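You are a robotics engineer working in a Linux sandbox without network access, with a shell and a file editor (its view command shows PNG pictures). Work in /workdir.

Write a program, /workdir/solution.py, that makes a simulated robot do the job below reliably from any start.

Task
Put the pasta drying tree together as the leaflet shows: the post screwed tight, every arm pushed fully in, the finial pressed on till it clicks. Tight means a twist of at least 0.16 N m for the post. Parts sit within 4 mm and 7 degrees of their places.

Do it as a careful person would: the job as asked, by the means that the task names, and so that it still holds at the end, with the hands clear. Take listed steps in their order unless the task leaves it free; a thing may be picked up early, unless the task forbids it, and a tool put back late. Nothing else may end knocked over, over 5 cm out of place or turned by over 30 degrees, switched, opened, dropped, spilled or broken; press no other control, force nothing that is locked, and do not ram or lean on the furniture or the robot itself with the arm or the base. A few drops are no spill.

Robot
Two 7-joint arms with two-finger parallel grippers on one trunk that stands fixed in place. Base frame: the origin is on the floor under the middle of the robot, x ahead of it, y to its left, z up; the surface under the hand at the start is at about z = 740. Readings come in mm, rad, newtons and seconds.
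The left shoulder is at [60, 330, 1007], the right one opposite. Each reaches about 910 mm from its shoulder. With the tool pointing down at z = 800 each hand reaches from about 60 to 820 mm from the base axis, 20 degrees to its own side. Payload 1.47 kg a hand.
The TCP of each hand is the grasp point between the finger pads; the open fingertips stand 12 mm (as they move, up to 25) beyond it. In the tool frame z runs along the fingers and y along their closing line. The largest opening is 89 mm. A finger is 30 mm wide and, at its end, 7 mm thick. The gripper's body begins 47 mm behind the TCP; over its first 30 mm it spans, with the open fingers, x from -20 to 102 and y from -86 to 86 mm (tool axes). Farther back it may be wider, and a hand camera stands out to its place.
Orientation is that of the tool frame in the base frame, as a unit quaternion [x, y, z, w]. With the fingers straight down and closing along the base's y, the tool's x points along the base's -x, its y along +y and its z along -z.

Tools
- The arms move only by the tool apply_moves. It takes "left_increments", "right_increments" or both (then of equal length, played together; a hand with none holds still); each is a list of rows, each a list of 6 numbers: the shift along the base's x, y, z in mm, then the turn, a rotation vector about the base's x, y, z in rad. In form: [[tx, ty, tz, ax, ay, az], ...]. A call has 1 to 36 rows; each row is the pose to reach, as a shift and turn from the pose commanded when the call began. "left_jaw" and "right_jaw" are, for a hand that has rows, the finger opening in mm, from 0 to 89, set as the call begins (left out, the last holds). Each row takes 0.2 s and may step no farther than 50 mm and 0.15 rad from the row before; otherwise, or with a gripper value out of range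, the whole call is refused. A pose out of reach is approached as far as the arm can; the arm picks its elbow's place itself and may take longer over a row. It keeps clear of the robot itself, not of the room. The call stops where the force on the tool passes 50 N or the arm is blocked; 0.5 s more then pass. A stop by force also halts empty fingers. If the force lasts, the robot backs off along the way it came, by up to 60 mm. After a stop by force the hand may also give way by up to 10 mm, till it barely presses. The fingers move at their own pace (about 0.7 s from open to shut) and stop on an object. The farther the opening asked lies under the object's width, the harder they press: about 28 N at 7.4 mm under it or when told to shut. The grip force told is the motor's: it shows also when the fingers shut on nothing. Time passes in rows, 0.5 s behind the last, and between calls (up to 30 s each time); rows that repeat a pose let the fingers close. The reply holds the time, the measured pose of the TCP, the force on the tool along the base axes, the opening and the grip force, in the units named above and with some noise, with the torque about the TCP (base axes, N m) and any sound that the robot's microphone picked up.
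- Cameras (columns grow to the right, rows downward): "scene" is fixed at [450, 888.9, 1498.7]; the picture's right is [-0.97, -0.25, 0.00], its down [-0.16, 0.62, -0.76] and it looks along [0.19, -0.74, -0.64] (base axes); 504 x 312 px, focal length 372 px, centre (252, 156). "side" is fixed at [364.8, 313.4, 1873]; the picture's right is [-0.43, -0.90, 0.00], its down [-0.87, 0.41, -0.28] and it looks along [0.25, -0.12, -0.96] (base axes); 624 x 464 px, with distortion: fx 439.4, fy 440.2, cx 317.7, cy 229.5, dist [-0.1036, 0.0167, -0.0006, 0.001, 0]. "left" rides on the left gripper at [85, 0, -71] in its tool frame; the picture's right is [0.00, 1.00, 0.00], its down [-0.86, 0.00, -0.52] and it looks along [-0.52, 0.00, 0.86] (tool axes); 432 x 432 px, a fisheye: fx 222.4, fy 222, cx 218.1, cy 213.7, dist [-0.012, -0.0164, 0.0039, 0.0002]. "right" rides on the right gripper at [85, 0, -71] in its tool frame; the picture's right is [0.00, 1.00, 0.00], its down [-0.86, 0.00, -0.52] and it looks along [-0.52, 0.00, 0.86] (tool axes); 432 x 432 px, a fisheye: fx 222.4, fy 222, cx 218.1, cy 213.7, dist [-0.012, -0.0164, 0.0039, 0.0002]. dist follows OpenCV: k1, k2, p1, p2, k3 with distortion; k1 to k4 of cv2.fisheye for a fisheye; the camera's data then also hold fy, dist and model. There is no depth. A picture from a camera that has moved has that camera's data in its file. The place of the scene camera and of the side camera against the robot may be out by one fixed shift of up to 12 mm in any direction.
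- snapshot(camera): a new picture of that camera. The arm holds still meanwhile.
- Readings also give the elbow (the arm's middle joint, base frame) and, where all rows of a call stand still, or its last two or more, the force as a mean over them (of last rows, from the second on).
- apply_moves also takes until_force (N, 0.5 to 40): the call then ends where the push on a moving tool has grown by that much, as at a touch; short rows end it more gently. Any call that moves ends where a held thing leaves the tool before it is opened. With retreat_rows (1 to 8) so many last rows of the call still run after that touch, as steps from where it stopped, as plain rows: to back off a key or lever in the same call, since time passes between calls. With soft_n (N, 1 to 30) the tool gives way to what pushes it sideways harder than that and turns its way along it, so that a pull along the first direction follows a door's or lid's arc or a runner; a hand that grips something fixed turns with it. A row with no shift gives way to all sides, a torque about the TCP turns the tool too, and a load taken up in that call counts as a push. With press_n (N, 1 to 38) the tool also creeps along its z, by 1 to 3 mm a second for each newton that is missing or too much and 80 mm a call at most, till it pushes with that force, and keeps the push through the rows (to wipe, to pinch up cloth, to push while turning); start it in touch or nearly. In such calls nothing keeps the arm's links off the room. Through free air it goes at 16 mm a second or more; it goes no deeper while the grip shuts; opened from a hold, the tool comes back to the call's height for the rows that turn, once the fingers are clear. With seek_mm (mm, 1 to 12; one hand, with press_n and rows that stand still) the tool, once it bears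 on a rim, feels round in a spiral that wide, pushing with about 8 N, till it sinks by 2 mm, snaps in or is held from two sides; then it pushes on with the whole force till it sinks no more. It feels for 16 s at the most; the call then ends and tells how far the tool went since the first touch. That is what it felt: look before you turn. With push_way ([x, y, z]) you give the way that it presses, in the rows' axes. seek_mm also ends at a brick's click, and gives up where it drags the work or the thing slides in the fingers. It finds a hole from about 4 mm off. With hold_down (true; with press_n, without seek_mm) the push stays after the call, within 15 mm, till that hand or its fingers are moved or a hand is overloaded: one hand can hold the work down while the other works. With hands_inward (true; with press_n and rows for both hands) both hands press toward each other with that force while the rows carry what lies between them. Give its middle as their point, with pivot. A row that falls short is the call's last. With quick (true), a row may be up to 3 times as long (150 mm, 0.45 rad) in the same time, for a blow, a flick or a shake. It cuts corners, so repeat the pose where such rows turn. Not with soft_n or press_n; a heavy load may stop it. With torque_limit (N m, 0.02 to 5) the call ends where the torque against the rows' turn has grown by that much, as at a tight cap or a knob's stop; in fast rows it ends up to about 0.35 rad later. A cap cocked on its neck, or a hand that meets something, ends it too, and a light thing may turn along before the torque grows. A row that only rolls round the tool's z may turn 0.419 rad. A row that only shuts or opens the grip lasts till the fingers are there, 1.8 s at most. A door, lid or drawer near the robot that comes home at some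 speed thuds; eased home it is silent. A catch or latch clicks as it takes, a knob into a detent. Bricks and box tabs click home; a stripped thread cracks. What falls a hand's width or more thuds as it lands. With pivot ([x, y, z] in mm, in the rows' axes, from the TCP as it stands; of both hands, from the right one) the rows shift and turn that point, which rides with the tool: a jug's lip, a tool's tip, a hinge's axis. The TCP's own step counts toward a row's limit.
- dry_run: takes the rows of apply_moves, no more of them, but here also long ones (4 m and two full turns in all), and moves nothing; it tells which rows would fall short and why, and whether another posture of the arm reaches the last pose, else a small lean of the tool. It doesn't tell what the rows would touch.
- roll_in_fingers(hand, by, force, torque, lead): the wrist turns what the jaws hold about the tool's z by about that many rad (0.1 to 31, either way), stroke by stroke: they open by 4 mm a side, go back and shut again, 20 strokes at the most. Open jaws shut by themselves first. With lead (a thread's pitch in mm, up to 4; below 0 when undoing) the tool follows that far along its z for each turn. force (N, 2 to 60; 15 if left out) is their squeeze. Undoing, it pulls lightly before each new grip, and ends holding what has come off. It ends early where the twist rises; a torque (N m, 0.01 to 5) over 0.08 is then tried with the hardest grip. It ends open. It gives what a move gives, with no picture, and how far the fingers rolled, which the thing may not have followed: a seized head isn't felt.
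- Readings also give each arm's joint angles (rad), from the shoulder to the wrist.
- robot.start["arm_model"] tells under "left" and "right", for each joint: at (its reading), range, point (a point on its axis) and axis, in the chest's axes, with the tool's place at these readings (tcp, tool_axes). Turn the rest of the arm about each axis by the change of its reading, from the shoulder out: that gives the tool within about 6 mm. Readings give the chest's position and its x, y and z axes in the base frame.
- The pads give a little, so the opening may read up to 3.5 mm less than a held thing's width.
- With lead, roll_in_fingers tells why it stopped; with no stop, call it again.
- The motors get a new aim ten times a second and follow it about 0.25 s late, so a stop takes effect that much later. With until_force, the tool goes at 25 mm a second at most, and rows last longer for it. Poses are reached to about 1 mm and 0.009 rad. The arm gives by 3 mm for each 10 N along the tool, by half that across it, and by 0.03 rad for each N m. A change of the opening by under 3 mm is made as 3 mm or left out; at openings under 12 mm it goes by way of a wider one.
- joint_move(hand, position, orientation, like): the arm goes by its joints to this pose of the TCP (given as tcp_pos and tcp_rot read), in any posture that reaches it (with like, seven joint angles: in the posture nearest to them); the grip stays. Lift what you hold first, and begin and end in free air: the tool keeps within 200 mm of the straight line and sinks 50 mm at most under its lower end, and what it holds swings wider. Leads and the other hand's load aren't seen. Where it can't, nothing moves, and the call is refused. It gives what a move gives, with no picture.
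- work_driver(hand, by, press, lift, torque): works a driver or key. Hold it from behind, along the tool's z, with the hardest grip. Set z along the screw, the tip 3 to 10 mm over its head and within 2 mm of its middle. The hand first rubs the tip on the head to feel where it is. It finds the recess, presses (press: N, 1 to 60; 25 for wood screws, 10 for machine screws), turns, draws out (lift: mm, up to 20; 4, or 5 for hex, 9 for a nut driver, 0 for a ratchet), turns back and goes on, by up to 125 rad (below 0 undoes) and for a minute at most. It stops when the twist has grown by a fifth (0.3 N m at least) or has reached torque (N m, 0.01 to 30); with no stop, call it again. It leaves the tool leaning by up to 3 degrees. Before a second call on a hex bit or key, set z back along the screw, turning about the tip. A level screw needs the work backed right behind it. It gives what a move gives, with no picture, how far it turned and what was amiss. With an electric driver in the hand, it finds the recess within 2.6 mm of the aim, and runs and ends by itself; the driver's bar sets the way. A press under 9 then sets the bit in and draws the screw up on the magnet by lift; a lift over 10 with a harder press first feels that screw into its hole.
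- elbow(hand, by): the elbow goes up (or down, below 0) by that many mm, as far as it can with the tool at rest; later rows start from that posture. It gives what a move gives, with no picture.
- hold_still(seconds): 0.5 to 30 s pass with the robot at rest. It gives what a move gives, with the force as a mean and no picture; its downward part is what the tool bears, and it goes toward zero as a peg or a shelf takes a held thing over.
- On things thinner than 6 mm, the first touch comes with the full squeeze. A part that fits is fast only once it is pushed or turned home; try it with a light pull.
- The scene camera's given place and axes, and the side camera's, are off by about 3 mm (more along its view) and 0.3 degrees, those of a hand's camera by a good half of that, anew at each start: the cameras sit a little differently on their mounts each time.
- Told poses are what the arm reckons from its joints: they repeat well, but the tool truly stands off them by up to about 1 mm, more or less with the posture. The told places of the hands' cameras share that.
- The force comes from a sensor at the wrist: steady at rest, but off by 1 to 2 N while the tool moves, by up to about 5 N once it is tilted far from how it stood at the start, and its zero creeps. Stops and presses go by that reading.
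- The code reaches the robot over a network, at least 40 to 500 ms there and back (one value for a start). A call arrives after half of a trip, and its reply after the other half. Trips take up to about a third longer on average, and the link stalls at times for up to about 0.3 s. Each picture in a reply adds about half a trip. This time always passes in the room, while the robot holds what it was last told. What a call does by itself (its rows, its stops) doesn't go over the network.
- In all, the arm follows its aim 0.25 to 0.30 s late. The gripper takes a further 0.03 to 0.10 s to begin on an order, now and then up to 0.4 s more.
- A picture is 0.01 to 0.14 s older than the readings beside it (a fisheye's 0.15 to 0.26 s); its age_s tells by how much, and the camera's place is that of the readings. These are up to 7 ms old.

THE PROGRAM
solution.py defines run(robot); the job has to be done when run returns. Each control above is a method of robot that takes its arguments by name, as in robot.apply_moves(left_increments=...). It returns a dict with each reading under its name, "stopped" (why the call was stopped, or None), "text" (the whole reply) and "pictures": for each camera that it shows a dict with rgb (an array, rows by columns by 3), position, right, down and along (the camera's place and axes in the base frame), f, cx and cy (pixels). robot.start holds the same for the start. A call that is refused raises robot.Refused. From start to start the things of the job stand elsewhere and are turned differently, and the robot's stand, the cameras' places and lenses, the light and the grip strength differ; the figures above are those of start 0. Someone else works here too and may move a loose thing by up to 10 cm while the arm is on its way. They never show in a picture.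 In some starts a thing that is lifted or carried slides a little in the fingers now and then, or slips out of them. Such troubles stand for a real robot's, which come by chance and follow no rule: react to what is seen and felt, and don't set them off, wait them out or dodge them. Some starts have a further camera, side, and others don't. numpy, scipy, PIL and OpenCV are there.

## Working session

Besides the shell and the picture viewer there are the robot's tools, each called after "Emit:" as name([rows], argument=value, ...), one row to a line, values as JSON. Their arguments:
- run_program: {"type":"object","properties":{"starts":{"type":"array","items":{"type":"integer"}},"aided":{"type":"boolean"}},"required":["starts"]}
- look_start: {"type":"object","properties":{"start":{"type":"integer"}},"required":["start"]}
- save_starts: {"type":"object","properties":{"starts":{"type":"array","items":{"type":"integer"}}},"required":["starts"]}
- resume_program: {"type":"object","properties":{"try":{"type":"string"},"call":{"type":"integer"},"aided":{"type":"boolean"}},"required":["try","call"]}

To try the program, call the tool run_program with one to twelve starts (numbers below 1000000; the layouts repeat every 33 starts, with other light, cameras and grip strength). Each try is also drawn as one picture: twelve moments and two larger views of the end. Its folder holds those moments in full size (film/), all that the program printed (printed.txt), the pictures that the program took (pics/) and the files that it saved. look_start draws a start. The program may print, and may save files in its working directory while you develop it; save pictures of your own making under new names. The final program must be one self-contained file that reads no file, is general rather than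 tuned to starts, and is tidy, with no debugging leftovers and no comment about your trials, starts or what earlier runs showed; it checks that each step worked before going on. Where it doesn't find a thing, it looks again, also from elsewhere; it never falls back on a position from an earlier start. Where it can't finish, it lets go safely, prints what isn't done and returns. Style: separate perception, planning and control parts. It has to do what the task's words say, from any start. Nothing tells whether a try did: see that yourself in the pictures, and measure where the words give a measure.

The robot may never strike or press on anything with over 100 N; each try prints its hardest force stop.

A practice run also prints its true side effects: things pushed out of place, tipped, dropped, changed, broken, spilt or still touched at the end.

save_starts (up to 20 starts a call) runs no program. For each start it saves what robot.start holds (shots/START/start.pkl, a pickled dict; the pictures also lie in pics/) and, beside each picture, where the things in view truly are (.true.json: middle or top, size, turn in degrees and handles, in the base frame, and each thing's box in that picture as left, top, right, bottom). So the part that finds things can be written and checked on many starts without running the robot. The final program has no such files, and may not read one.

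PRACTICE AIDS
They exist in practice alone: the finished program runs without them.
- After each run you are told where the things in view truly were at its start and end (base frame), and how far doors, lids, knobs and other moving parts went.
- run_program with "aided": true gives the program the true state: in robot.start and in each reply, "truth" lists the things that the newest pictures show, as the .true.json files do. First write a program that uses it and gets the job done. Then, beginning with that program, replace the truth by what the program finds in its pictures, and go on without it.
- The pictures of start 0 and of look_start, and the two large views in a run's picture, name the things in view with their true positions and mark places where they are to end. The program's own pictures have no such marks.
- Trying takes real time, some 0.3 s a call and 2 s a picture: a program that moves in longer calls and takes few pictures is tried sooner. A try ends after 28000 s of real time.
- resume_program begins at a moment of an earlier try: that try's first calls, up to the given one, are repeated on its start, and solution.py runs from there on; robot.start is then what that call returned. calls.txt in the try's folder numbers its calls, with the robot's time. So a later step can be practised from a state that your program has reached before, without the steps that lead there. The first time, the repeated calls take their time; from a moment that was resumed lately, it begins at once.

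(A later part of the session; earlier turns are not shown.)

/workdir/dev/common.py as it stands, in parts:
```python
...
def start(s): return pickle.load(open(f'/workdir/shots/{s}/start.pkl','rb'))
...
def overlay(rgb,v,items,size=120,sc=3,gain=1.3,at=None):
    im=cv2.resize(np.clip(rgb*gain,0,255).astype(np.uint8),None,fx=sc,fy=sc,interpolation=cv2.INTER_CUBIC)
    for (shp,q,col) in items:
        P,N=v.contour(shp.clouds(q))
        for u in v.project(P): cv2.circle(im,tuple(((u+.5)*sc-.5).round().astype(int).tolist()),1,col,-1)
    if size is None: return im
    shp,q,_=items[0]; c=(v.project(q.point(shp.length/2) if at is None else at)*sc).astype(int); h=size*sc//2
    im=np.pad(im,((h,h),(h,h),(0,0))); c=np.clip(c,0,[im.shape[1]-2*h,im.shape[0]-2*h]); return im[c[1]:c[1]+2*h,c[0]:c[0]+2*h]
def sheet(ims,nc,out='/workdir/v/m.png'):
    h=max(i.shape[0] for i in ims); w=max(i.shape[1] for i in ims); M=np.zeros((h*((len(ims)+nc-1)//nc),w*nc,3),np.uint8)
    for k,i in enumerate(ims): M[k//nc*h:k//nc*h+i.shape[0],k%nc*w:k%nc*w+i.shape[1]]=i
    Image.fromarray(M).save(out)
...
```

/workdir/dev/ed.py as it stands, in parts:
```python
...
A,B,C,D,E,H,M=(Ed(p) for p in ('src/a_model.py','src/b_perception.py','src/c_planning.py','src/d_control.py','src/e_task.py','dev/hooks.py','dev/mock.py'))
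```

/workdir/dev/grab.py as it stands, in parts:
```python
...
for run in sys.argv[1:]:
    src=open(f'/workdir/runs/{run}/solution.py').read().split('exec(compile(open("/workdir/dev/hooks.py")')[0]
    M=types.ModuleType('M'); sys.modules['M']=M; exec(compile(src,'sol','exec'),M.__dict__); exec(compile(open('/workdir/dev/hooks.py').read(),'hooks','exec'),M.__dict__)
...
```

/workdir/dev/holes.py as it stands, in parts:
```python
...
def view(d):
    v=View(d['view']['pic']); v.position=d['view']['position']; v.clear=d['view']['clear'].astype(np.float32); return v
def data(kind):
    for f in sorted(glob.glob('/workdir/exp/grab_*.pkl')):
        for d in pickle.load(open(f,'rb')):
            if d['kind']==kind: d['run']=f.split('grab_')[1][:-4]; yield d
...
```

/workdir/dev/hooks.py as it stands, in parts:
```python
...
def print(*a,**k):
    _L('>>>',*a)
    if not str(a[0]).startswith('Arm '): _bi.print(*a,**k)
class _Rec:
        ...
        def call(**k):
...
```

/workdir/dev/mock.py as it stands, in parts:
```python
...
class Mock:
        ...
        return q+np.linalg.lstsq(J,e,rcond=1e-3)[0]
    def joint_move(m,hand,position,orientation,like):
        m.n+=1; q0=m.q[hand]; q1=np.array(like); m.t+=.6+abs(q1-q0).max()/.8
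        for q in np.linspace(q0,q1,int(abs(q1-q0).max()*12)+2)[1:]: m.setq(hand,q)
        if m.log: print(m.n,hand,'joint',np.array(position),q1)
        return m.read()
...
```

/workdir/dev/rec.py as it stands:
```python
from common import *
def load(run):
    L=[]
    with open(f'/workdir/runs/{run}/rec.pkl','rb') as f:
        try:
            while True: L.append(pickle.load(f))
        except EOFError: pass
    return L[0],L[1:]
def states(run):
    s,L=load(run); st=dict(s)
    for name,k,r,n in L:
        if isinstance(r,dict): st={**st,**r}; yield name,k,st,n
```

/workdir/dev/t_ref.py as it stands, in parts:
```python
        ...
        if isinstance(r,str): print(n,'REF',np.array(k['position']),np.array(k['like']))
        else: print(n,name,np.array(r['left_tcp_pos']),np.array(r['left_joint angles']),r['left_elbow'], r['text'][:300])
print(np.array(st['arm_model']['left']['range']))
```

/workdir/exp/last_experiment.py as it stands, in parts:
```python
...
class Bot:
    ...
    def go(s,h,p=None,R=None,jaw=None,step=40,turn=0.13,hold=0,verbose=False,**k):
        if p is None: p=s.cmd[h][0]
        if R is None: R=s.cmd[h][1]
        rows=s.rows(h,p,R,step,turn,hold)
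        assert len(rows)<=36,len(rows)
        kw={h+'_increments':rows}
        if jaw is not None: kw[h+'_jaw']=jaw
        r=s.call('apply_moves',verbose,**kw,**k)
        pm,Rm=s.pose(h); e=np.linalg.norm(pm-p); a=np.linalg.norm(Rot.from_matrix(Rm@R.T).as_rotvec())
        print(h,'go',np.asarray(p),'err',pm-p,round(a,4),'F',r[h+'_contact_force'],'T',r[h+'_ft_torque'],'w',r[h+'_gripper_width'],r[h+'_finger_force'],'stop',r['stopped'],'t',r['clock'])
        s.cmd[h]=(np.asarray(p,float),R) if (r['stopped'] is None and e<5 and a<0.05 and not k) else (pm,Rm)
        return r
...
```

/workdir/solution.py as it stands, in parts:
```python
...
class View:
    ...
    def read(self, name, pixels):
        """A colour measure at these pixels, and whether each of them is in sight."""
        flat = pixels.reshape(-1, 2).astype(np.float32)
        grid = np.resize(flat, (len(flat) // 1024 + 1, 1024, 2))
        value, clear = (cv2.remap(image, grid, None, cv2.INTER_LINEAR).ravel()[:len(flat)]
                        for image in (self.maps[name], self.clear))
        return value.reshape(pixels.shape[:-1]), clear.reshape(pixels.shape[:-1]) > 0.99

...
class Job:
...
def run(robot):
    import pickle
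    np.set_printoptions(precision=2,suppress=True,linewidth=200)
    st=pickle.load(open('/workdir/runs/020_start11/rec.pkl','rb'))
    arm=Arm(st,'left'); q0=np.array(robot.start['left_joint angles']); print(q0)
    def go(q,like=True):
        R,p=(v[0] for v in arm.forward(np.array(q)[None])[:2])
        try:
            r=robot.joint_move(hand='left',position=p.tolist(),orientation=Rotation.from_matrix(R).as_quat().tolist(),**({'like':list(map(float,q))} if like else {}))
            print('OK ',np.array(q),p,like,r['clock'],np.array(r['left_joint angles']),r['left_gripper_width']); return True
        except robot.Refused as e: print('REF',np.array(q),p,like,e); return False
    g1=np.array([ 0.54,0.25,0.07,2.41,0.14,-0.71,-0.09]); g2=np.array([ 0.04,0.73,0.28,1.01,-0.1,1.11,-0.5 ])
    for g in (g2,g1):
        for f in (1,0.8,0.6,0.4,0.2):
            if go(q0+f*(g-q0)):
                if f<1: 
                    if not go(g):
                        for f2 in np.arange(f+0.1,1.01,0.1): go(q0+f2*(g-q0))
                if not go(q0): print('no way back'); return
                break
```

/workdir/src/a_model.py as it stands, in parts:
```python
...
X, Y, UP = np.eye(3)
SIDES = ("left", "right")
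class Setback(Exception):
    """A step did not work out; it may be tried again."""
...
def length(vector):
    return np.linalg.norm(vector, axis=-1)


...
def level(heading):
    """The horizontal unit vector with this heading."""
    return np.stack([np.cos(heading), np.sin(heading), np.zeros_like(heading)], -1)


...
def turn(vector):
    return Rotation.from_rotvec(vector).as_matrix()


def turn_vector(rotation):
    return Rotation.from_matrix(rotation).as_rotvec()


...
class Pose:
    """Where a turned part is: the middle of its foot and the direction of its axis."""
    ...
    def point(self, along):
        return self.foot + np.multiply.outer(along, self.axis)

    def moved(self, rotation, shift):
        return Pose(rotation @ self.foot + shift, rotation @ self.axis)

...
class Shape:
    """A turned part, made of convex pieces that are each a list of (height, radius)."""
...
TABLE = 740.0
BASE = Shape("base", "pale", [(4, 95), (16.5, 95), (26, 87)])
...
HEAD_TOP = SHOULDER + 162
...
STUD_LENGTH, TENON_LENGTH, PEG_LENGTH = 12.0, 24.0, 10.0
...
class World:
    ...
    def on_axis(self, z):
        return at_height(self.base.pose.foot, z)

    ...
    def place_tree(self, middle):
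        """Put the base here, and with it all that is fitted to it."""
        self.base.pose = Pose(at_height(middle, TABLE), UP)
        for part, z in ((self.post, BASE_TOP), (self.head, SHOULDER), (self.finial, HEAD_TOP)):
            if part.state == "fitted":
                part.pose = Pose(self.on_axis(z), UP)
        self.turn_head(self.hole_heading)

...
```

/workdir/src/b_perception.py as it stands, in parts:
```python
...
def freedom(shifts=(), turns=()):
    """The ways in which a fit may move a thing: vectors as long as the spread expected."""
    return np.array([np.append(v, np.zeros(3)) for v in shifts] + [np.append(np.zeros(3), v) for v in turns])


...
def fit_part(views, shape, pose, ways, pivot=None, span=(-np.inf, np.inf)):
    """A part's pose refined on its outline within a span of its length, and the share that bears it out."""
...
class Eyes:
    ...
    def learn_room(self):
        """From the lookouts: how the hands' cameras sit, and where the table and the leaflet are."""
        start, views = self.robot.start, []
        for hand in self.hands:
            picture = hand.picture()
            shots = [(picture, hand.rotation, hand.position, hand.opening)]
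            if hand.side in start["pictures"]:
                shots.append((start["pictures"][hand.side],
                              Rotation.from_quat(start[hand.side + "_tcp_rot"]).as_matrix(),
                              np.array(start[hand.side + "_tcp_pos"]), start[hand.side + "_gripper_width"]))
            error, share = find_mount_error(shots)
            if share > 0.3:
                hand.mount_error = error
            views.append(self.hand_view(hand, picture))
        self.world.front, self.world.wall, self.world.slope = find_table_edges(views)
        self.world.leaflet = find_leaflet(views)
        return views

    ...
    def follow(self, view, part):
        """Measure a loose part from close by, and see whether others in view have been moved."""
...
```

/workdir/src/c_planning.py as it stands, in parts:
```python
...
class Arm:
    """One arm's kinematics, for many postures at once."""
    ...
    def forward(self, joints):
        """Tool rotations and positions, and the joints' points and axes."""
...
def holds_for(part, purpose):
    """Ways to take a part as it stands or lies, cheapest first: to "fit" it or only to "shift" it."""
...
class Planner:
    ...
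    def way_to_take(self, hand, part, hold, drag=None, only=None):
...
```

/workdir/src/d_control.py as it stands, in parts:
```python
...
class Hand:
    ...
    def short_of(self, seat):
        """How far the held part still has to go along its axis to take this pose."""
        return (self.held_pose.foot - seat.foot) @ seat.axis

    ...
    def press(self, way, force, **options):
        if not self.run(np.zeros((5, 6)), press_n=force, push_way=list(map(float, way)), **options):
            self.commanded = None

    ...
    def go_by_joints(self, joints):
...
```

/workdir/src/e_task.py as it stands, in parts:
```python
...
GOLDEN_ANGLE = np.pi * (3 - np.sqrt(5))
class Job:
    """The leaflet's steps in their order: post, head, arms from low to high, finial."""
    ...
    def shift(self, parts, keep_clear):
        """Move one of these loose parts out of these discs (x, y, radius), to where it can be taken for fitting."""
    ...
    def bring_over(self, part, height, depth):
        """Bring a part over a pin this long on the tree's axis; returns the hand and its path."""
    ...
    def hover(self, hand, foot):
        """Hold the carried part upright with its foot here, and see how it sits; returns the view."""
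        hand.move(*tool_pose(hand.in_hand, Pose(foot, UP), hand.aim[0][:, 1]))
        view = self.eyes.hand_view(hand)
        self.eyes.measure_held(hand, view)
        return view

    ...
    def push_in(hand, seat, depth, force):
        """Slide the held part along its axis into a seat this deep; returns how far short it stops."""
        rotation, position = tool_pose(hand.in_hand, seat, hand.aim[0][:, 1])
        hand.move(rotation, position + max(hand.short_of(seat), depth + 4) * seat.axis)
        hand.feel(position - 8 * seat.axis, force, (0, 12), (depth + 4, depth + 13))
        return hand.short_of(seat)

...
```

```bash
cd /workdir/dev && cat > t_ref2.py <<'E'
from common import *
from rec import load
rows=[]
for run in sorted(os.path.basename(os.path.dirname(f)) for f in glob.glob('/workdir/runs/0[12]*/rec.pkl')):
    try: s,L=load(run)
    except Exception as e: continue
    if 'arm_model' not in s: continue
    arms={h:Arm(s,h) for h in SIDES}; st=dict(s)
    for name,k,r,n in L:
        if name=='joint_move' and 'like' in k:
            h=k['hand']; a=np.array(st[h+'_joint angles']); b=np.array(k['like']); R,p=arms[h].forward(np.linspace(a,b,21))[:2]
            ang=length(turn_vector(R[-1]@R[0].T)); tot=length(turn_vector(R[1:]@R[:-1].swapaxes(1,2))).sum()
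            sl=turn(np.outer(np.linspace(0,1,21),turn_vector(R[-1]@R[0].T)))@R[0]; dev=length(turn_vector(R@sl.swapaxes(1,2))).max()
            up=R[:,2,:]; tl=np.arccos(np.clip(up@up[0],-1,1)); over=tl.max()-tl[-1]
            held=st[h+'_finger_force']>5 and st[h+'_gripper_width']>5
            rows.append((isinstance(r,str),held,ang,tot,dev,tl[-1],over,abs(b-a)[6],abs(b-a).max(),length(p[-1]-p[0]),run,n,r if isinstance(r,str) else ''))
        if isinstance(r,dict): st.update(r)
print(len(rows))
seen=set()
for r in rows:
    if r[0] and (key:=np.round(r[2],2)) not in seen: seen.add(key); print('REF',r[1],np.array(r[2:10]),r[10:])
for held in(True,False):
    A=np.array([r[2:10] for r in rows if not r[0] and r[1]==held]); print(held,len(A),'max',A.max(0)); print(A[np.argsort(-A[:,0])[:6]]); print(A[np.argsort(-A[:,4])[:4]])
E
python3 t_ref2.py
```

```text
648
REF True [  2.71   2.75   0.23   1.57   0.     2.47   2.47 273.47] ('020_start11', 42, 'it found no way there; nothing moved')
REF True [ 2.34  2.35  0.06  0.7   0.    2.06  2.06 53.45] ('020_start11', 46, 'it found no way there; nothing moved')
True 224 max [  3.06   3.1    0.77   1.57   0.65   3.31   3.31 666.58]
[[  3.06   3.1    0.25   0.93   0.     2.78   2.78 479.25]
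 [  2.95   2.97   0.18   0.02   0.17   2.44   2.44  52.49]
 [  2.7    2.71   0.08   0.14   0.01   2.66   2.66  82.9 ]
 [  2.38   2.38   0.05   0.14   0.01   2.6    2.6  270.36]
 [  2.36   2.74   0.65   0.65   0.22   3.15   3.15 115.11]
 [  2.32   2.8    0.72   0.76   0.25   3.31   3.31  80.61]]
[[  2.14   2.75   0.77   0.24   0.65   2.73   2.73 337.07]
 [  2.14   2.72   0.74   0.24   0.62   2.66   2.66 343.92]
 [  2.13   2.69   0.73   0.24   0.61   2.58   2.58 355.68]
 [  1.74   2.19   0.58   0.25   0.47   2.31   2.31 315.75]]
False 412 max [  3.14   3.3    3.14   1.8    0.39   3.16   3.16 608.81]
[[  3.14   3.15   0.11   0.54   0.     2.64   2.64 143.83]
 [  3.14   3.15   0.11   0.54   0.     2.64   2.64 143.83]
 [  3.14   3.15   3.13   0.54   0.     2.65   2.65 100.81]
 [  3.14   3.16   3.14   0.54   0.     2.86   2.86 201.13]
 [  3.14   3.16   0.19   0.54   0.     2.88   2.88 212.96]
 [  3.14   3.16   0.19   0.54   0.     2.86   2.86 206.67]]
[[  2.1    2.27   0.39   0.     0.39   2.67   2.67 356.91]
 [  2.1    2.23   0.36   0.     0.35   2.72   2.72 324.6 ]
 [  1.8    2.08   0.47   0.24   0.35   2.42   2.42 429.13]
 [  1.79   2.08   0.47   0.25   0.34   2.42   2.42 433.15]]
```

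```bash
cd /workdir && python3 - <<'E'
s=open('solution.py').read()
i=s.index("    for g in (g2,g1):")
s=s[:i]+'''    def back(q,n=3):
        for f in np.linspace(0,1,n+1)[1:]: go(q+f*(q0-q))
    for f in (0.95,0.9,0.85):
        if go(q0+f*(g2-q0)): back(q0+f*(g2-q0)); break
    e7=np.eye(7)[6]
    for d in (3,2.5,2.06,1.8,1.5):
        if go(q0+d*e7): back(q0+d*e7); break
    q=g2.copy(); q[6]=q0[6]
    if go(q): back(q,1)
    if go(g2,False): print('unlike ok')
    if go(q0+0.5*(g1-q0)): go(g1)
'''
open('solution.py','w').write(s)
E
python3 -m py_compile solution.py
```

```text
(no output)
```

Emit:
resume_program(try="020_start11", call=42)

```text
start 11: the program ran to its end; ended at 88 s after 14 calls; force stops 0; side effects: pt post is still touched; picture: runs/022_start11/film.png
truly, at the start (base frame, mm): round tree base middle [703.0, -4.0, 759.0], turned -80.0 degrees; drilled head middle [542.0, -34.0, 826.0], turned 147.0 degrees; dowel arm middle [571.0, 363.0, 760.0], turned -101.0 degrees; dowel arm middle [576.0, -311.0, 760.0], turned -102.0 degrees; dowel arm middle [614.0, 354.0, 760.0], turned -101.0 degrees; dowel arm middle [619.0, -321.0, 760.0], turned -102.0 degrees; dowel arm middle [658.0, 346.0, 760.0], turned -101.0 degrees; dowel arm middle [662.0, -330.0, 760.0], turned -102.0 degrees; dowel arm middle [701.0, 337.0, 760.0], turned -101.0 degrees; dowel arm middle [705.0, -340.0, 760.0], turned -102.0 degrees; post middle [808.0, 184.0, 761.0], turned 178.0 degrees; ball finial middle [681.0, 145.0, 758.0], turned -128.0 degrees; dowel rest middle [641.0, -326.0, 750.0], turned -102.0 degrees; dowel rest middle [636.0, 350.0, 750.0], turned -101.0 degrees
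truly, at the end (base frame, mm): round tree base middle [582.0, -1.0, 759.0], turned -75.0 degrees; drilled head middle [579.0, 199.0, 826.0], turned 177.0 degrees; dowel arm middle [571.0, 363.0, 760.0], turned -101.0 degrees; dowel arm middle [576.0, -311.0, 760.0], turned -102.0 degrees; dowel arm middle [614.0, 354.0, 760.0], turned -101.0 degrees; dowel arm middle [619.0, -321.0, 760.0], turned -102.0 degrees; dowel arm middle [658.0, 346.0, 760.0], turned -101.0 degrees; dowel arm middle [662.0, -330.0, 760.0], turned -102.0 degrees; dowel arm middle [701.0, 337.0, 760.0], turned -101.0 degrees; dowel arm middle [705.0, -340.0, 760.0], turned -102.0 degrees; post middle [586.0, 2.0, 995.0], turned 151.0 degrees; ball finial middle [681.0, 145.0, 758.0], turned -128.0 degrees; dowel rest middle [641.0, -326.0, 750.0], turned -102.0 degrees; dowel rest middle [636.0, 350.0, 750.0], turned -101.0 degrees
[-0.05  0.74  0.45  1.21 -0.53  0.93 -2.56]
REF [ 0.04  0.73  0.29  1.02 -0.12  1.1  -0.6 ] [ 771.36  169.34 1003.05] True it found no way there; nothing moved
REF [ 0.03  0.73  0.3   1.03 -0.14  1.09 -0.71] [771.96 171.   999.77] True it found no way there; nothing moved
REF [ 0.03  0.73  0.31  1.04 -0.16  1.08 -0.81] [772.53 172.55 996.56] True it found no way there; nothing moved
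REF [-0.05  0.74  0.45  1.21 -0.53  0.93  0.44] [778.77 181.44 952.83] True it found no way there; nothing moved
REF [-0.05  0.74  0.45  1.21 -0.53  0.93 -0.06] [778.78 181.46 952.84] True it found no way there; nothing moved
OK  [-0.05  0.74  0.45  1.21 -0.53  0.93 -0.5 ] [778.79 181.47 952.84] True 76.0 [-0.04  0.73  0.42  1.22 -0.5   0.92 -0.52] 36.0
OK  [-0.05  0.74  0.45  1.21 -0.53  0.93 -1.18] [778.81 181.48 952.85] True 77.5 [-0.05  0.73  0.44  1.21 -0.53  0.93 -1.18] 36.0
OK  [-0.05  0.74  0.45  1.21 -0.53  0.93 -1.87] [778.83 181.47 952.86] True 79.1 [-0.06  0.74  0.47  1.21 -0.55  0.94 -1.86] 36.0
OK  [-0.05  0.74  0.45  1.21 -0.53  0.93 -2.56] [778.85 181.44 952.86] True 80.7 [-0.05  0.74  0.45  1.21 -0.54  0.93 -2.55] 36.0
OK  [ 0.04  0.73  0.28  1.01 -0.1   1.11 -2.56] [ 770.8   167.58 1006.44] True 82.0 [ 0.03  0.73  0.29  1.01 -0.11  1.11 -2.55] 36.0
OK  [-0.05  0.74  0.45  1.21 -0.53  0.93 -2.56] [778.85 181.44 952.86] True 83.3 [-0.05  0.73  0.44  1.21 -0.53  0.93 -2.56] 36.0
REF [ 0.04  0.73  0.28  1.01 -0.1   1.11 -0.5 ] [ 770.74  167.59 1006.42] False it found no way there; nothing moved
OK  [ 0.25  0.49  0.26  1.81 -0.2   0.11 -1.32] [686.47 -10.19 946.26] True 85.6 [ 0.26  0.49  0.25  1.82 -0.16  0.1  -1.35] 36.0
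OK  [ 0.54  0.25  0.07  2.41  0.14 -0.71 -0.09] [574.65   8.96 988.51] True 88.0 [ 0.53  0.25  0.07  2.41  0.13 -0.71 -0.09] 36.0
```

```bash
cd /workdir && for p in post head finial; do echo -n "$p: "; for r in runs/020_start{0,15,16,3,7,19}; do grep -h "short .* $p" $r/log.txt | awk '{printf "%s ",$4}'; echo -n "| "; done; echo; done; echo -n "arm: "; for r in runs/020_start{0,15,16,3,7,19}; do grep -h "short .* arm" $r/log.txt | awk '{printf "%s ",$4}'; echo "| "; done; for r in runs/020_start{0,15,16,3,7,19}; do grep -h "protrusion" $r/log.txt | awk '{printf "%s:%s ",$4,$5}'; echo; done; grep -h "proud" runs/020_*/log.txt | awk '{printf "%.1f ",$4}'
```

```text
post: -0.8 | 0.2 | 0.1 | 4.6 -1.3 | 0.1 | 6.5 | 
head: -0.6 | -0.7 | -0.2 | -0.8 | -1.2 | 0.1 | 
finial: 2.0 | 2.1 | 1.4 | 0.4 | 8.2 9.1 9.0 8.5 9.3 8.9 1.5 | 2.8 | 
arm: -0.2 0.5 0.7 -0.6 3.0 3.2 2.3 1.6 | 
0.7 0.3 0.5 1.6 30.2 0.9 2.2 2.2 -0.8 | 
2.4 1.4 1.9 33.7 0.8 0.4 1.8 0.2 28.2 37.7 0.4 | 
-0.9 30.7 0.2 30.6 30.4 -0.2 0.2 0.9 1.1 1.4 -3.2 | 
0.3 0.1 0.3 0.4 0.5 -1.4 -0.1 -0.5 | 
-0.2 2.1 2.1 1.6 2.8 1.5 0.3 0.1 | 
0:-0.3 1:-0.8 2:-1.4 3:-1.5 4:0.8 5:0.4 6:0.4 7:-0.9 2:0.4 3:-1.8 1:-1.4 0:-0.0 7:0.1 4:0.0 6:-3.0 5:-0.9 2:-0.6 3:-1.3 1:0.0 0:-0.5 7:-1.0 4:-0.2 6:-0.3 5:-1.9 
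0:-0.8 1:-0.8 2:-0.8 3:-0.5 4:-2.8 5:-0.7 6:-0.3 7:-1.4 4:0.0 5:-0.6 7:-1.4 6:-2.1 2:-0.1 3:-0.8 1:-1.7 0:-0.2 4:-1.0 5:-2.3 7:-0.6 6:0.0 2:-0.6 3:-1.7 1:-0.5 0:-1.7 
0:0.5 1:0.6 2:0.8 3:-0.5 4:-0.5 5:0.0 6:-1.5 7:-1.8 3:-1.5 4:-2.1 0:-1.2 2:-1.9 1:-1.5 7:-0.0 5:-1.7 6:-1.9 3:-0.9 4:-2.5 0:-0.6 2:0.0 1:-2.7 7:-1.2 5:0.1 6:-2.4 
0:-2.8 1:-3.1 2:-2.8 3:-1.3 4:-0.9 5:-0.5 6:-0.6 7:-4.0 0:0.3 7:0.0 3:-0.7 5:-0.4 2:-0.8 4:-0.6 6:-1.4 1:-1.2 0:-0.2 7:-1.5 3:-0.3 5:2.0 2:0.0 4:-1.2 6:-1.4 1:-1.0 5:-1.2 
0:-1.1 1:-0.6 2:-1.3 3:-1.0 4:-2.6 5:-3.3 6:-2.5 7:-3.2 4:0.1 5:-0.4 6:-1.5 2:-0.3 7:0.0 0:-0.2 1:-1.2 3:-0.6 4:-1.4 5:-0.8 6:-1.9 2:0.0 7:-1.4 0:-0.9 1:-1.5 3:-1.1 
0:0.3 1:0.5 2:0.6 3:0.5 4:-0.2 5:-1.0 6:-2.1 7:-2.4 2:0.0 7:-0.9 3:-0.1 5:-0.6 4:-1.7 6:-1.0 0:1.3 1:-0.7 2:-1.4 7:-0.7 3:0.3 5:-0.3 4:-0.5 6:0.0 0:0.0 1:0.3 
0.5 1.1 0.2 1.3 0.7 1.6 1.4 0.4 0.5 
```

```bash
cd /workdir/dev && cat > t_stud.py <<'E'
from holes import *
STUD=Shape('stud','steel',[(26,4),(37,4),(38,3)]); ims=[]
for d in data('near'):
    if d['shape']!='base': continue
    v=view(d); p=Pose(*d['pose']); 
    a,sa=fit_part([v],BASE,p,freedom([10*X,10*Y]))
    if sa<0.3 or v.position[2]>930: continue
    v.maps['steel edge']=-v.maps['pale edge']
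    b,sb=fit_part([v],STUD,a,freedom([3*X,3*Y]))
    t=np.array([t['centre'] for t in d['truth'] if 'base' in t['name']][0])-(0,0,19)
    print(d['run'],d['n'],round(v.position[2]),'%.2f %.2f'%(sa,sb),(a.foot-t)[:2],(b.foot-t)[:2],(b.foot-a.foot)[:2])
    ims.append(overlay(d['view']['pic']['rgb'],v,[(STUD,b,(0,255,0)),(STUD,a,(255,0,255))],50,5,1.0,at=b.point(32)))
sheet(ims,4)
E
python3 t_stud.py; grep -h -B8 "short 6.5 post" ../runs/020_start19/log.txt | cut -c1-150
```

```text
020_start0 9 911 1.00 1.00 [1.23 0.81] [1.69 0.89] [0.46 0.08]
020_start0 48 856 1.00 1.00 [0.28 0.95] [0.48 1.54] [0.2  0.59]
020_start15 9 914 1.00 1.00 [-0.05  0.04] [0.34 0.48] [0.39 0.44]
020_start15 87 835 0.89 1.00 [ 0.17 -1.72] [ 0.14 -1.77] [-0.03 -0.05]
020_start16 11 916 1.00 1.00 [-0.51  1.34] [0.07 1.28] [ 0.58 -0.07]
020_start16 50 835 0.98 1.00 [-1.74 -0.31] [-2.36 -0.72] [-0.61 -0.41]
020_start19 9 912 1.00 1.00 [ 0.73 -0.92] [ 0.65 -0.5 ] [-0.08  0.42]
020_start3 9 914 0.99 1.00 [ 0.69 -1.85] [ 1.53 -1.93] [ 0.85 -0.08]
020_start3 56 858 1.00 1.00 [ 1.46 -1.  ] [ 2.02 -0.36] [0.56 0.64]
020_start3 85 835 1.00 1.00 [ 1.26 -0.78] [2.07 0.28] [0.81 1.06]
020_start3 93 838 1.00 1.00 [ 1.35 -0.49] [2.09 0.45] [0.74 0.94]
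020_start7 9 910 1.00 1.00 [-0.05 -0.96] [ 0.71 -0.96] [0.77 0.  ]
020_start7 32 833 0.99 1.00 [-0.25 -0.96] [-0.49 -1.56] [-0.24 -0.59]
[29 54]   snap left
[30 55]   L 2 [548.7 -25.1 985.4] F [ 0.8  1.  -1.8] Tz -0.06 w 36.0  
[31 57]   L 7 [548.6 -24.9 866.5] F [ 0.8  1.  -1.6] Tz -0.06 w 36.0  
[32 57]   snap left
[32 57]     fit post share 0.74 moved [-0.7 -0.7  0.5] turn 0.8 at [538.8 -41.5 806.4] ERR [ 0.2  0.8 -0.6]
[32 57]     fit base share 0.88 moved [0.4 4.5 0. ] turn 0.0 at [539.9 -36.5 740. ] ERR [1.9 4.5 0. ]
[33 59]   L 2 [550.2 -19.5 865.7] F [ 1.   0.9 -1.9] Tz -0.09 w 36.0  
[34 62]   L 26 [550.3 -19.4 837.3] F [ 0.7  0.9 -0.4] Tz -0.05 w 36.0 until_=4 STOP stopped in row 14 (left hand): the force on the tool changed by as
[34 62]     short 6.5 post
```

```bash
cd /workdir/dev && python3 - <<'E'
from ed import *
A('''    """A step did not work out; it may be tried again."""
''','''    """A step did not work out; it may be tried again."""


class Refusal(Setback):
    """The robot would not do what was asked, and has not moved."""
''')
D('''raise Setback(f"the {self.side} arm refused: {refusal}") from refusal''','''raise Refusal(f"the {self.side} arm refused: {refusal}") from refusal''')
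D('''        else:
            self.commanded = self.rotation, self.position
        return stopped
''','''        elif before or stopped or rows.any():
            self.commanded = self.rotation, self.position
        return stopped
''')
D('''        """Go straight to a pose, starting and ending gently."""
        step = np.append(position - self.aim[1], turn_vector(rotation @ self.aim[0].T))
        count = int(np.clip(np.ceil(1.5 * max(length(step[:3]) / 48, length(step[3:]) / 0.145) / pace), 1, 35))
        share = np.append(np.arange(1, count + 1) / count, 1)
        stopped = self.run(np.outer(share ** 2 * (3 - 2 * share), step))
        if stopped''','''        """Go straight to a pose, starting and ending gently. After a press, the first go falls short."""
        for goes_left in (0,) if self.commanded else (2, 1, 0):
            step = np.append(position - self.aim[1], turn_vector(rotation @ self.aim[0].T))
            count = int(np.clip(np.ceil(1.5 * max(length(step[:3]) / 48, length(step[3:]) / 0.145) / pace), 1, 35))
            share = np.append(np.arange(1, count + 1) / count, 1)
            stopped = self.run(np.outer(share ** 2 * (3 - 2 * share), step))
            if stopped or not goes_left or length(position - self.position) < 3:
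                break
            self.commanded = None
        if stopped''')
D('''    def go_by_joints(self, joints):
        rotation, position = (value[0] for value in self.arm.forward(joints[None])[:2])
        self.commanded = None
        reply = self.call("joint_move", hand=self.side, position=position.tolist(), like=joints.tolist(),
                          orientation=Rotation.from_matrix(rotation).as_quat().tolist())
        if reply''','''    def go_by_joints(self, joints, halvings=3):
        """Go to a posture; a move that the robot refuses as a whole is made in halves."""
        rotation, position = (value[0] for value in self.arm.forward(joints[None])[:2])
        self.commanded = None
        try:
            reply = self.call("joint_move", hand=self.side, position=position.tolist(), like=joints.tolist(),
                              orientation=Rotation.from_matrix(rotation).as_quat().tolist())
        except Refusal:
            if not halvings:
                raise
            self.go_by_joints((self.joints + joints) / 2, halvings - 1)
            return self.go_by_joints(joints, halvings - 1)
        if reply''')
D('''    def press(self, way, force, **options):
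''','''    def press(self, way, force, **options):
        """Push with this force. The commanded pose then lies deeper than the tool by an unknown amount."""
''')
B('''7, 0)[2].mean() > 0.15''','''7, 0)[2].mean() > 0.25''')
E('''    def stack(self, part, height, depth):
        """Lower a part over a pin this long on the tree's axis; returns the hand and its path."""
        world = self.world
        hand, path = self.bring_over(part, height, depth)
        for _ in range(3):
            self.eyes.follow(self.hover(hand, world.on_axis(height + depth + 28)), world.base)
            seat = Pose(world.on_axis(height), UP)
            if self.push_in(hand, seat, depth, 4) > depth / 2:
                hand.press(-UP, 8, seek_mm=6)
            if hand.short_of(seat) < -4.5:
                raise Setback(f"the {part.shape.name} has gone down beside its pin")
            if hand.short_of(seat) < depth / 2:
                world.place_tree(hand.held_pose.foot)
                return hand, path
            hand.shift(8 * UP)
        raise Setback(f"the {part.shape.name} does not go onto its pin")
''','''    def find_pin(self, hand, height, depth, spacing, count):
        """Lower the held part over a pin, at spots ever farther from the measured one; tells whether it went on."""
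        for index in range(count):
            spot = self.world.on_axis(height) + spacing * np.sqrt(index) * level(GOLDEN_ANGLE * index)
            short = self.push_in(hand, Pose(spot, UP), depth, 4)
            if short < -3.5:
                raise Setback(f"the {hand.part.shape.name} has gone down beside its pin")
            if short < depth - 4:
                self.world.place_tree(spot)
                return True
        hand.shift(8 * UP)
        return False

    def stack(self, part, height, depth):
        """Set a part over a pin this long on the tree's axis; returns the hand and its path."""
        world = self.world
        hand, path = self.bring_over(part, height, depth)
        for spacing in (1.0, 1.3, 1.8):
            self.eyes.follow(self.hover(hand, world.on_axis(height + depth + 28)), world.base)
            if self.find_pin(hand, height, depth, spacing, 10):
                return hand, path
        raise Setback(f"the {part.shape.name} does not go onto its pin")
''')
E('''        """Set the finial on its peg. The fit is close, so it is tried at spots ever farther from the measured one."""
''','''        """Set the finial on its peg, which is measured with the finial held beside it."""
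''')
E('''            for index in range(20):
                spot = world.on_axis(HEAD_TOP) + spacing * np.sqrt(index) * level(GOLDEN_ANGLE * index)
                short = self.push_in(hand, Pose(spot, UP), PEG_LENGTH, 4)
                if short < -5:
                    raise Setback("the peg is not felt under the finial")
                if short < PEG_LENGTH - 4:
                    return world.place_tree(spot)
            hand.shift(8 * UP)
''','''            if self.find_pin(hand, HEAD_TOP, PEG_LENGTH, spacing, 20):
                return
''')
E
grep -n "press\|seek" mock.py | head -20; cat ed.py
```

```text
149:        if 'seek_mm' in k: o=m.has[h]; rows=np.array([[*(m.base.pose.foot-o.pose.foot)[:2],-z,0,0,0] for z in np.arange(0,30,.5)])
150:        elif 'press_n' in k:
152:            if (m.fin.on or m.has[h] is m.fin) and k['press_n']>m.snapn and k['push_way'][2]<-.9:
165:            if ('until_force' in k or 'press_n' in k) and m.contact(h): stopped='force' if 'until_force' in k else None; break
class Ed:
    def __init__(s,p): s.p='/workdir/'+p
    def __call__(s,a,b):
        t=open(s.p).read(); assert t.count(a)>=1,('MISSING',a); open(s.p,'w').write(t.replace(a,b))
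A,B,C,D,E,H,M=(Ed(p) for p in ('src/a_model.py','src/b_perception.py','src/c_planning.py','src/d_control.py','src/e_task.py','dev/hooks.py','dev/mock.py'))
```

```bash
cd /workdir && for s in 7 19 0; do echo "-- $s"; grep -A14 "press_=10" runs/020_start$s/log.txt | grep -v "snap\|fit " | cut -c1-150 | head -12; done; grep -A32 "== tighten" runs/020_start19/log.txt | cut -c1-160
```

```text
-- 7
[418 692] >>> The finial has clicked.
[419 693]   L 1 [ 543.3   -1.8 1075.9] F [ 1.2 -0.6 -0.5] Tz -0.01 w 50.0  
[420 694]   L 3 [ 542.8   -1.4 1095.1] F [ 1.5 -0.6 -0.2] Tz -0.01 w 50.0  
[421 696]   L 2 [ 542.6   -1.8 1112.5] F [ 1.7 -1.2 -0.6] Tz 0.0 w 50.0  
[421 696] == look_over
[422 697]   L 1 [ 542.8   -1.8 1112.1] F [ 1.4 -0.8 -0.5] Tz -0.01 w 0.0  
[423 699]   L J [ 529.1   31.5 1204.4] F [ 0.9 -0.6 -0.4] Tz 0.01 w 0.0   Jerr 0.01
[424 701]   L J [ 511.9   50.9 1133.6] F [ 1.4 -0.6 -0.2] Tz -0.03 w 0.0   Jerr 0.02
[426 703]   L J [ 511.7  -17.2 1133.4] F [ 1.2 -0.8 -0.3] Tz -0.01 w 0.0   Jerr 0.13
[427 703]     armpattern 236 was 234 [0.5 0.1 0.6 0.  0.4 0.5 0.5 0.5]
-- 19
[384 647]   L 5 [ 543.2  -33.1 1080.9] F [0.  1.3 9.4] Tz -0.02 w 31.2 press_=10  
[385 648] >>> The finial has clicked.
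[386 650]   L 1 [ 542.9  -32.8 1079.7] F [ 0.3  1.  -0.4] Tz 0.03 w 50.0  
[387 651]   L 3 [ 547.2  -24.1 1093.5] F [ 0.6  0.8 -0.3] Tz 0.0 w 50.0  
[388 652]   L 2 [ 551.   -17.8 1110. ] F [ 0.4  0.9 -0.4] Tz 0.01 w 50.0  
[388 652] == look_over
[389 654]   L 1 [ 551.1  -17.8 1109.9] F [ 0.6  0.5 -0.5] Tz -0.02 w 0.0  
[390 657]   L J [ 354.   290.2 1145. ] F [0.7 0.  0.1] Tz 0.03 w 0.0   Jerr 0.01
[391 659]   R J [ 507.   -22.4 1133.5] F [-0.6  0.2 -0.1] Tz -0.04 w 0.0   Jerr 0.02
[393 661]   R J [ 507.5  -91.  1133.3] F [-1.   0.1 -0.2] Tz -0.06 w 0.0   Jerr 0.01
[394 661]     armpattern 216 was 217 [0.2 0.6 0.5 0.  0.5 0.6 0.1 0.5]
-- 0
[421 738]   R 5 [ 543.7    3.2 1077.1] F [-1.4 -0.9  9.3] Tz 0.0 w 31.5 press_=10  
[422 740]   R 5 [ 543.8    3.2 1077. ] F [-2.  -1.5 14.9] Tz -0.01 w 31.5 press_=14  
[423 742]   R 5 [ 543.9    3.2 1076.9] F [-1.3 -1.4 18.3] Tz -0.01 w 31.5 press_=18  
[424 743]   R 1 [ 543.8    3.3 1075.9] F [-0.8  0.1 -0.5] Tz 0.0 w 50.0  
[425 745]   R 3 [ 543.6    3.  1089.2] F [-0.9  0.  -0.3] Tz -0.01 w 50.0  
[426 746]   R 3 [ 543.6    2.9 1120. ] F [-0.8 -0.2 -1.1] Tz -0.01 w 50.0  
[426 746] == press_finial
[427 747]   R J [ 543.6    3.  1118.2] F [-0.4  0.1 -0.6] Tz 0.0 w 50.0   Jerr 0.02
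[428 748]   R 1 [ 544.4    3.9 1118.2] F [-0.3 -0.1 -0.5] Tz -0.01 w 61.9  
[430 750]   R 2 [ 544.4    3.9 1118.2] F [-0.5 -0.1 -0.6] Tz 0.0 w 61.9  
[431 751]   R 1 [ 544.4    3.9 1118.2] F [-0.5 -0.1 -0.6] Tz 0.0 w 0.0  
[432 755]   R 21 [ 544.3    3.7 1099.4] F [-0.7 -0.3  0.1] Tz 0.0 w 0.0 until_=3 STOP stopped in row 17 (right hand): the force on the tool changed by
[74 151] == tighten
[75 153]   R 6 [538.7 -39.9 880. ] F [ 0.  -0.1 -0.2] Tz 0.0 w 60.4  
[76 154]   L 1 [ 353.7  290.7 1145.4] F [ 0.7  0.3 -0.6] Tz -0.01 w 0.0  
[77 158]   L J [538.8 100.4 863.2] F [ 1.2  1.1 -0.7] Tz -0.17 w 0.0   Jerr 0.0
[78 160]   L 4 [539.1  74.9 824.2] F [ 1.4  1.  -1. ] Tz -0.2 w 0.0  
[79 164]   L 18 [539.6  57.3 789. ] F [ 1.6  1.  -0.8] Tz -0.23 w 0.0 until_=3 STOP stopped in row 17 (left hand): the force on the tool changed by as muc 
[80 165]   L 5 [539.7  57.6 788.7] F [-2.4  4.8 14.7] Tz -0.32 w 0.0 press_=15  
[81 167]   R 1 [538.4 -39.  880.5] F [1.6 2.4 0.6] Tz -0.02 w 41.6  
[82 168]   R 21 [537.7 -38.8 880.6] F [0.4 1.8 0. ] Tz -0.22 w 41.2 torque=0.27 STOP stopped in row 3 (right hand): the torque grew by the amount asked; th 
[83 169]   R 1 [538.6 -38.5 880.7] F [ 0.2 -0.1 -0.1] Tz 0.0 w 60.0  
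[83 169] >>> The post is tight, at 0.22 N m.
[84 171]   L 5 [537.9 100.4 856.3] F [ 1.6  0.8 -0.9] Tz -0.23 w 0.0  
[85 173]   R 5 [539.3 -38.6 950.1] F [-0.1  0.1 -0.3] Tz -0.01 w 60.0  
[86 174]   R 1 [539.3 -38.5 950.1] F [ 0.1  0.2 -0.1] Tz -0.01 w 0.0  
[87 178]   R 22 [539.7 -39.5 925.7] F [-0.5 -0.1  0.3] Tz 0.0 w 0.0 until_=3 STOP stopped in row 18 (right hand): the force on the tool changed by as mu 
[87 178]     proud 1.4413601349979217
[88 180]   R 3 [538.9 -38.3 949.7] F [ 0.   0.1 -0.3] Tz 0.0 w 0.0  
[88 180] == fit_head
[88 180] GRASP right head [ 484.8 -381.7  826. ] tilt 0 drop 14 sense 0 cost 0.3
[89 184]   L J [ 353.6  290.9 1145.2] F [ 0.9  0.  -0.4] Tz 0.01 w 0.0   Jerr 0.01
[90 185]   R J [ 484.6 -382.4  973.8] F [ 0.  -0.3  0.1] Tz -0.01 w 0.0   Jerr 0.02
[91 187]   R 1 [ 485.  -382.1  973.8] F [ 0.   0.  -0.2] Tz 0.0 w 66.0  
[92 188]   R 2 [ 484.1 -381.8  951.8] F [ 0.  -0.1 -0.2] Tz 0.0 w 66.0  
[93 188]   snap right
[93 188]     fit head share 0.85 moved [-0.1 -0.4  0. ] turn 0.0 at [ 484.7 -382.1  740. ] ERR [ 0.7 -1.1  0. ]
[94 189]   R 2 [ 484.3 -381.8  952.1] F [-0.1  0.1 -0.3] Tz 0.0 w 66.0  
[95 193]   R 16 [ 485.  -381.9  894. ] F [-0.2 -0.2  0. ] Tz 0.0 w 66.0 until_=4  
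[96 195]   R 1 [ 484.9 -382.2  893.5] F [ 0.   0.  -0.1] Tz 0.0 w 41.6  
[97 196]   R 2 [ 484.5 -382.1  912.1] F [-0.1 -0.2 -1.4] Tz 0.0 w 41.6  
[98 197]   R 4 [ 484.8 -381.1  973.5] F [ 0.2 -0.1 -1.4] Tz -0.01 w 41.6  
[99 199]   R J [ 526.9 -307.5 1075.1] F [ 0.   0.2 -1.5] Tz 0.0 w 41.6   Jerr 0.08
[100 200]   R J [ 539.1  -38.  1081. ] F [ 0.4  0.  -1.3] Tz 0.0 w 41.6   Jerr 0.01
[101 200]   snap right
```

```bash
cd /workdir/dev && cat > t_reach.py <<'E'
from common import *
import types
st=start(29); rob=types.SimpleNamespace(start=st)
job=Job(rob); w=job.world; w.front=400; w.wall=1150; w.head.state='fitted'
for h in job.hands: h.readings[h.side+'_joint angles']=h.lookout
def ok(part):
    return any(job.planner.way_to_take(h,part,hold) for hold in holds_for(part,'shift') for h in job.hands[:1])
for name in sys.argv[1:]:
    part={'post':w.post,'arm':w.arms[0],'fin':w.finial,'head':w.head}[name]; sh=part.shape; part.astray=True
    for y in(130,):
        out=[]
        for yaw in range(0,360 if name!='arm' else 180,30):
            lo,hi=700,1100
            for _ in range(5):
                x=(lo+hi)/2; a=level(np.radians(yaw-14)); part.pose=Pose(np.array([x,y,TABLE+sh.radius])-a*sh.length/2,a)
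                lo,hi=(x,hi) if ok(part) else (lo,x)
            out.append(round(lo))
        print(name,y,out,flush=True)
    part.pose=None
E
OMP_NUM_THREADS=1 python3 t_reach.py post fin & OMP_NUM_THREADS=1 python3 t_reach.py arm head; wait
```

```text
arm 130 [975, 962, 825, 738, 838, 950]
post 130 [925, 925, 912, 875, 900, 900, 900, 900, 900, 875, 912, 925]
head 130 [900, 900, 900, 875, 912, 925, 925, 925, 912, 875, 900, 900]
fin 130 [900, 900, 900, 862, 912, 912, 912, 912, 912, 862, 900, 900]
```

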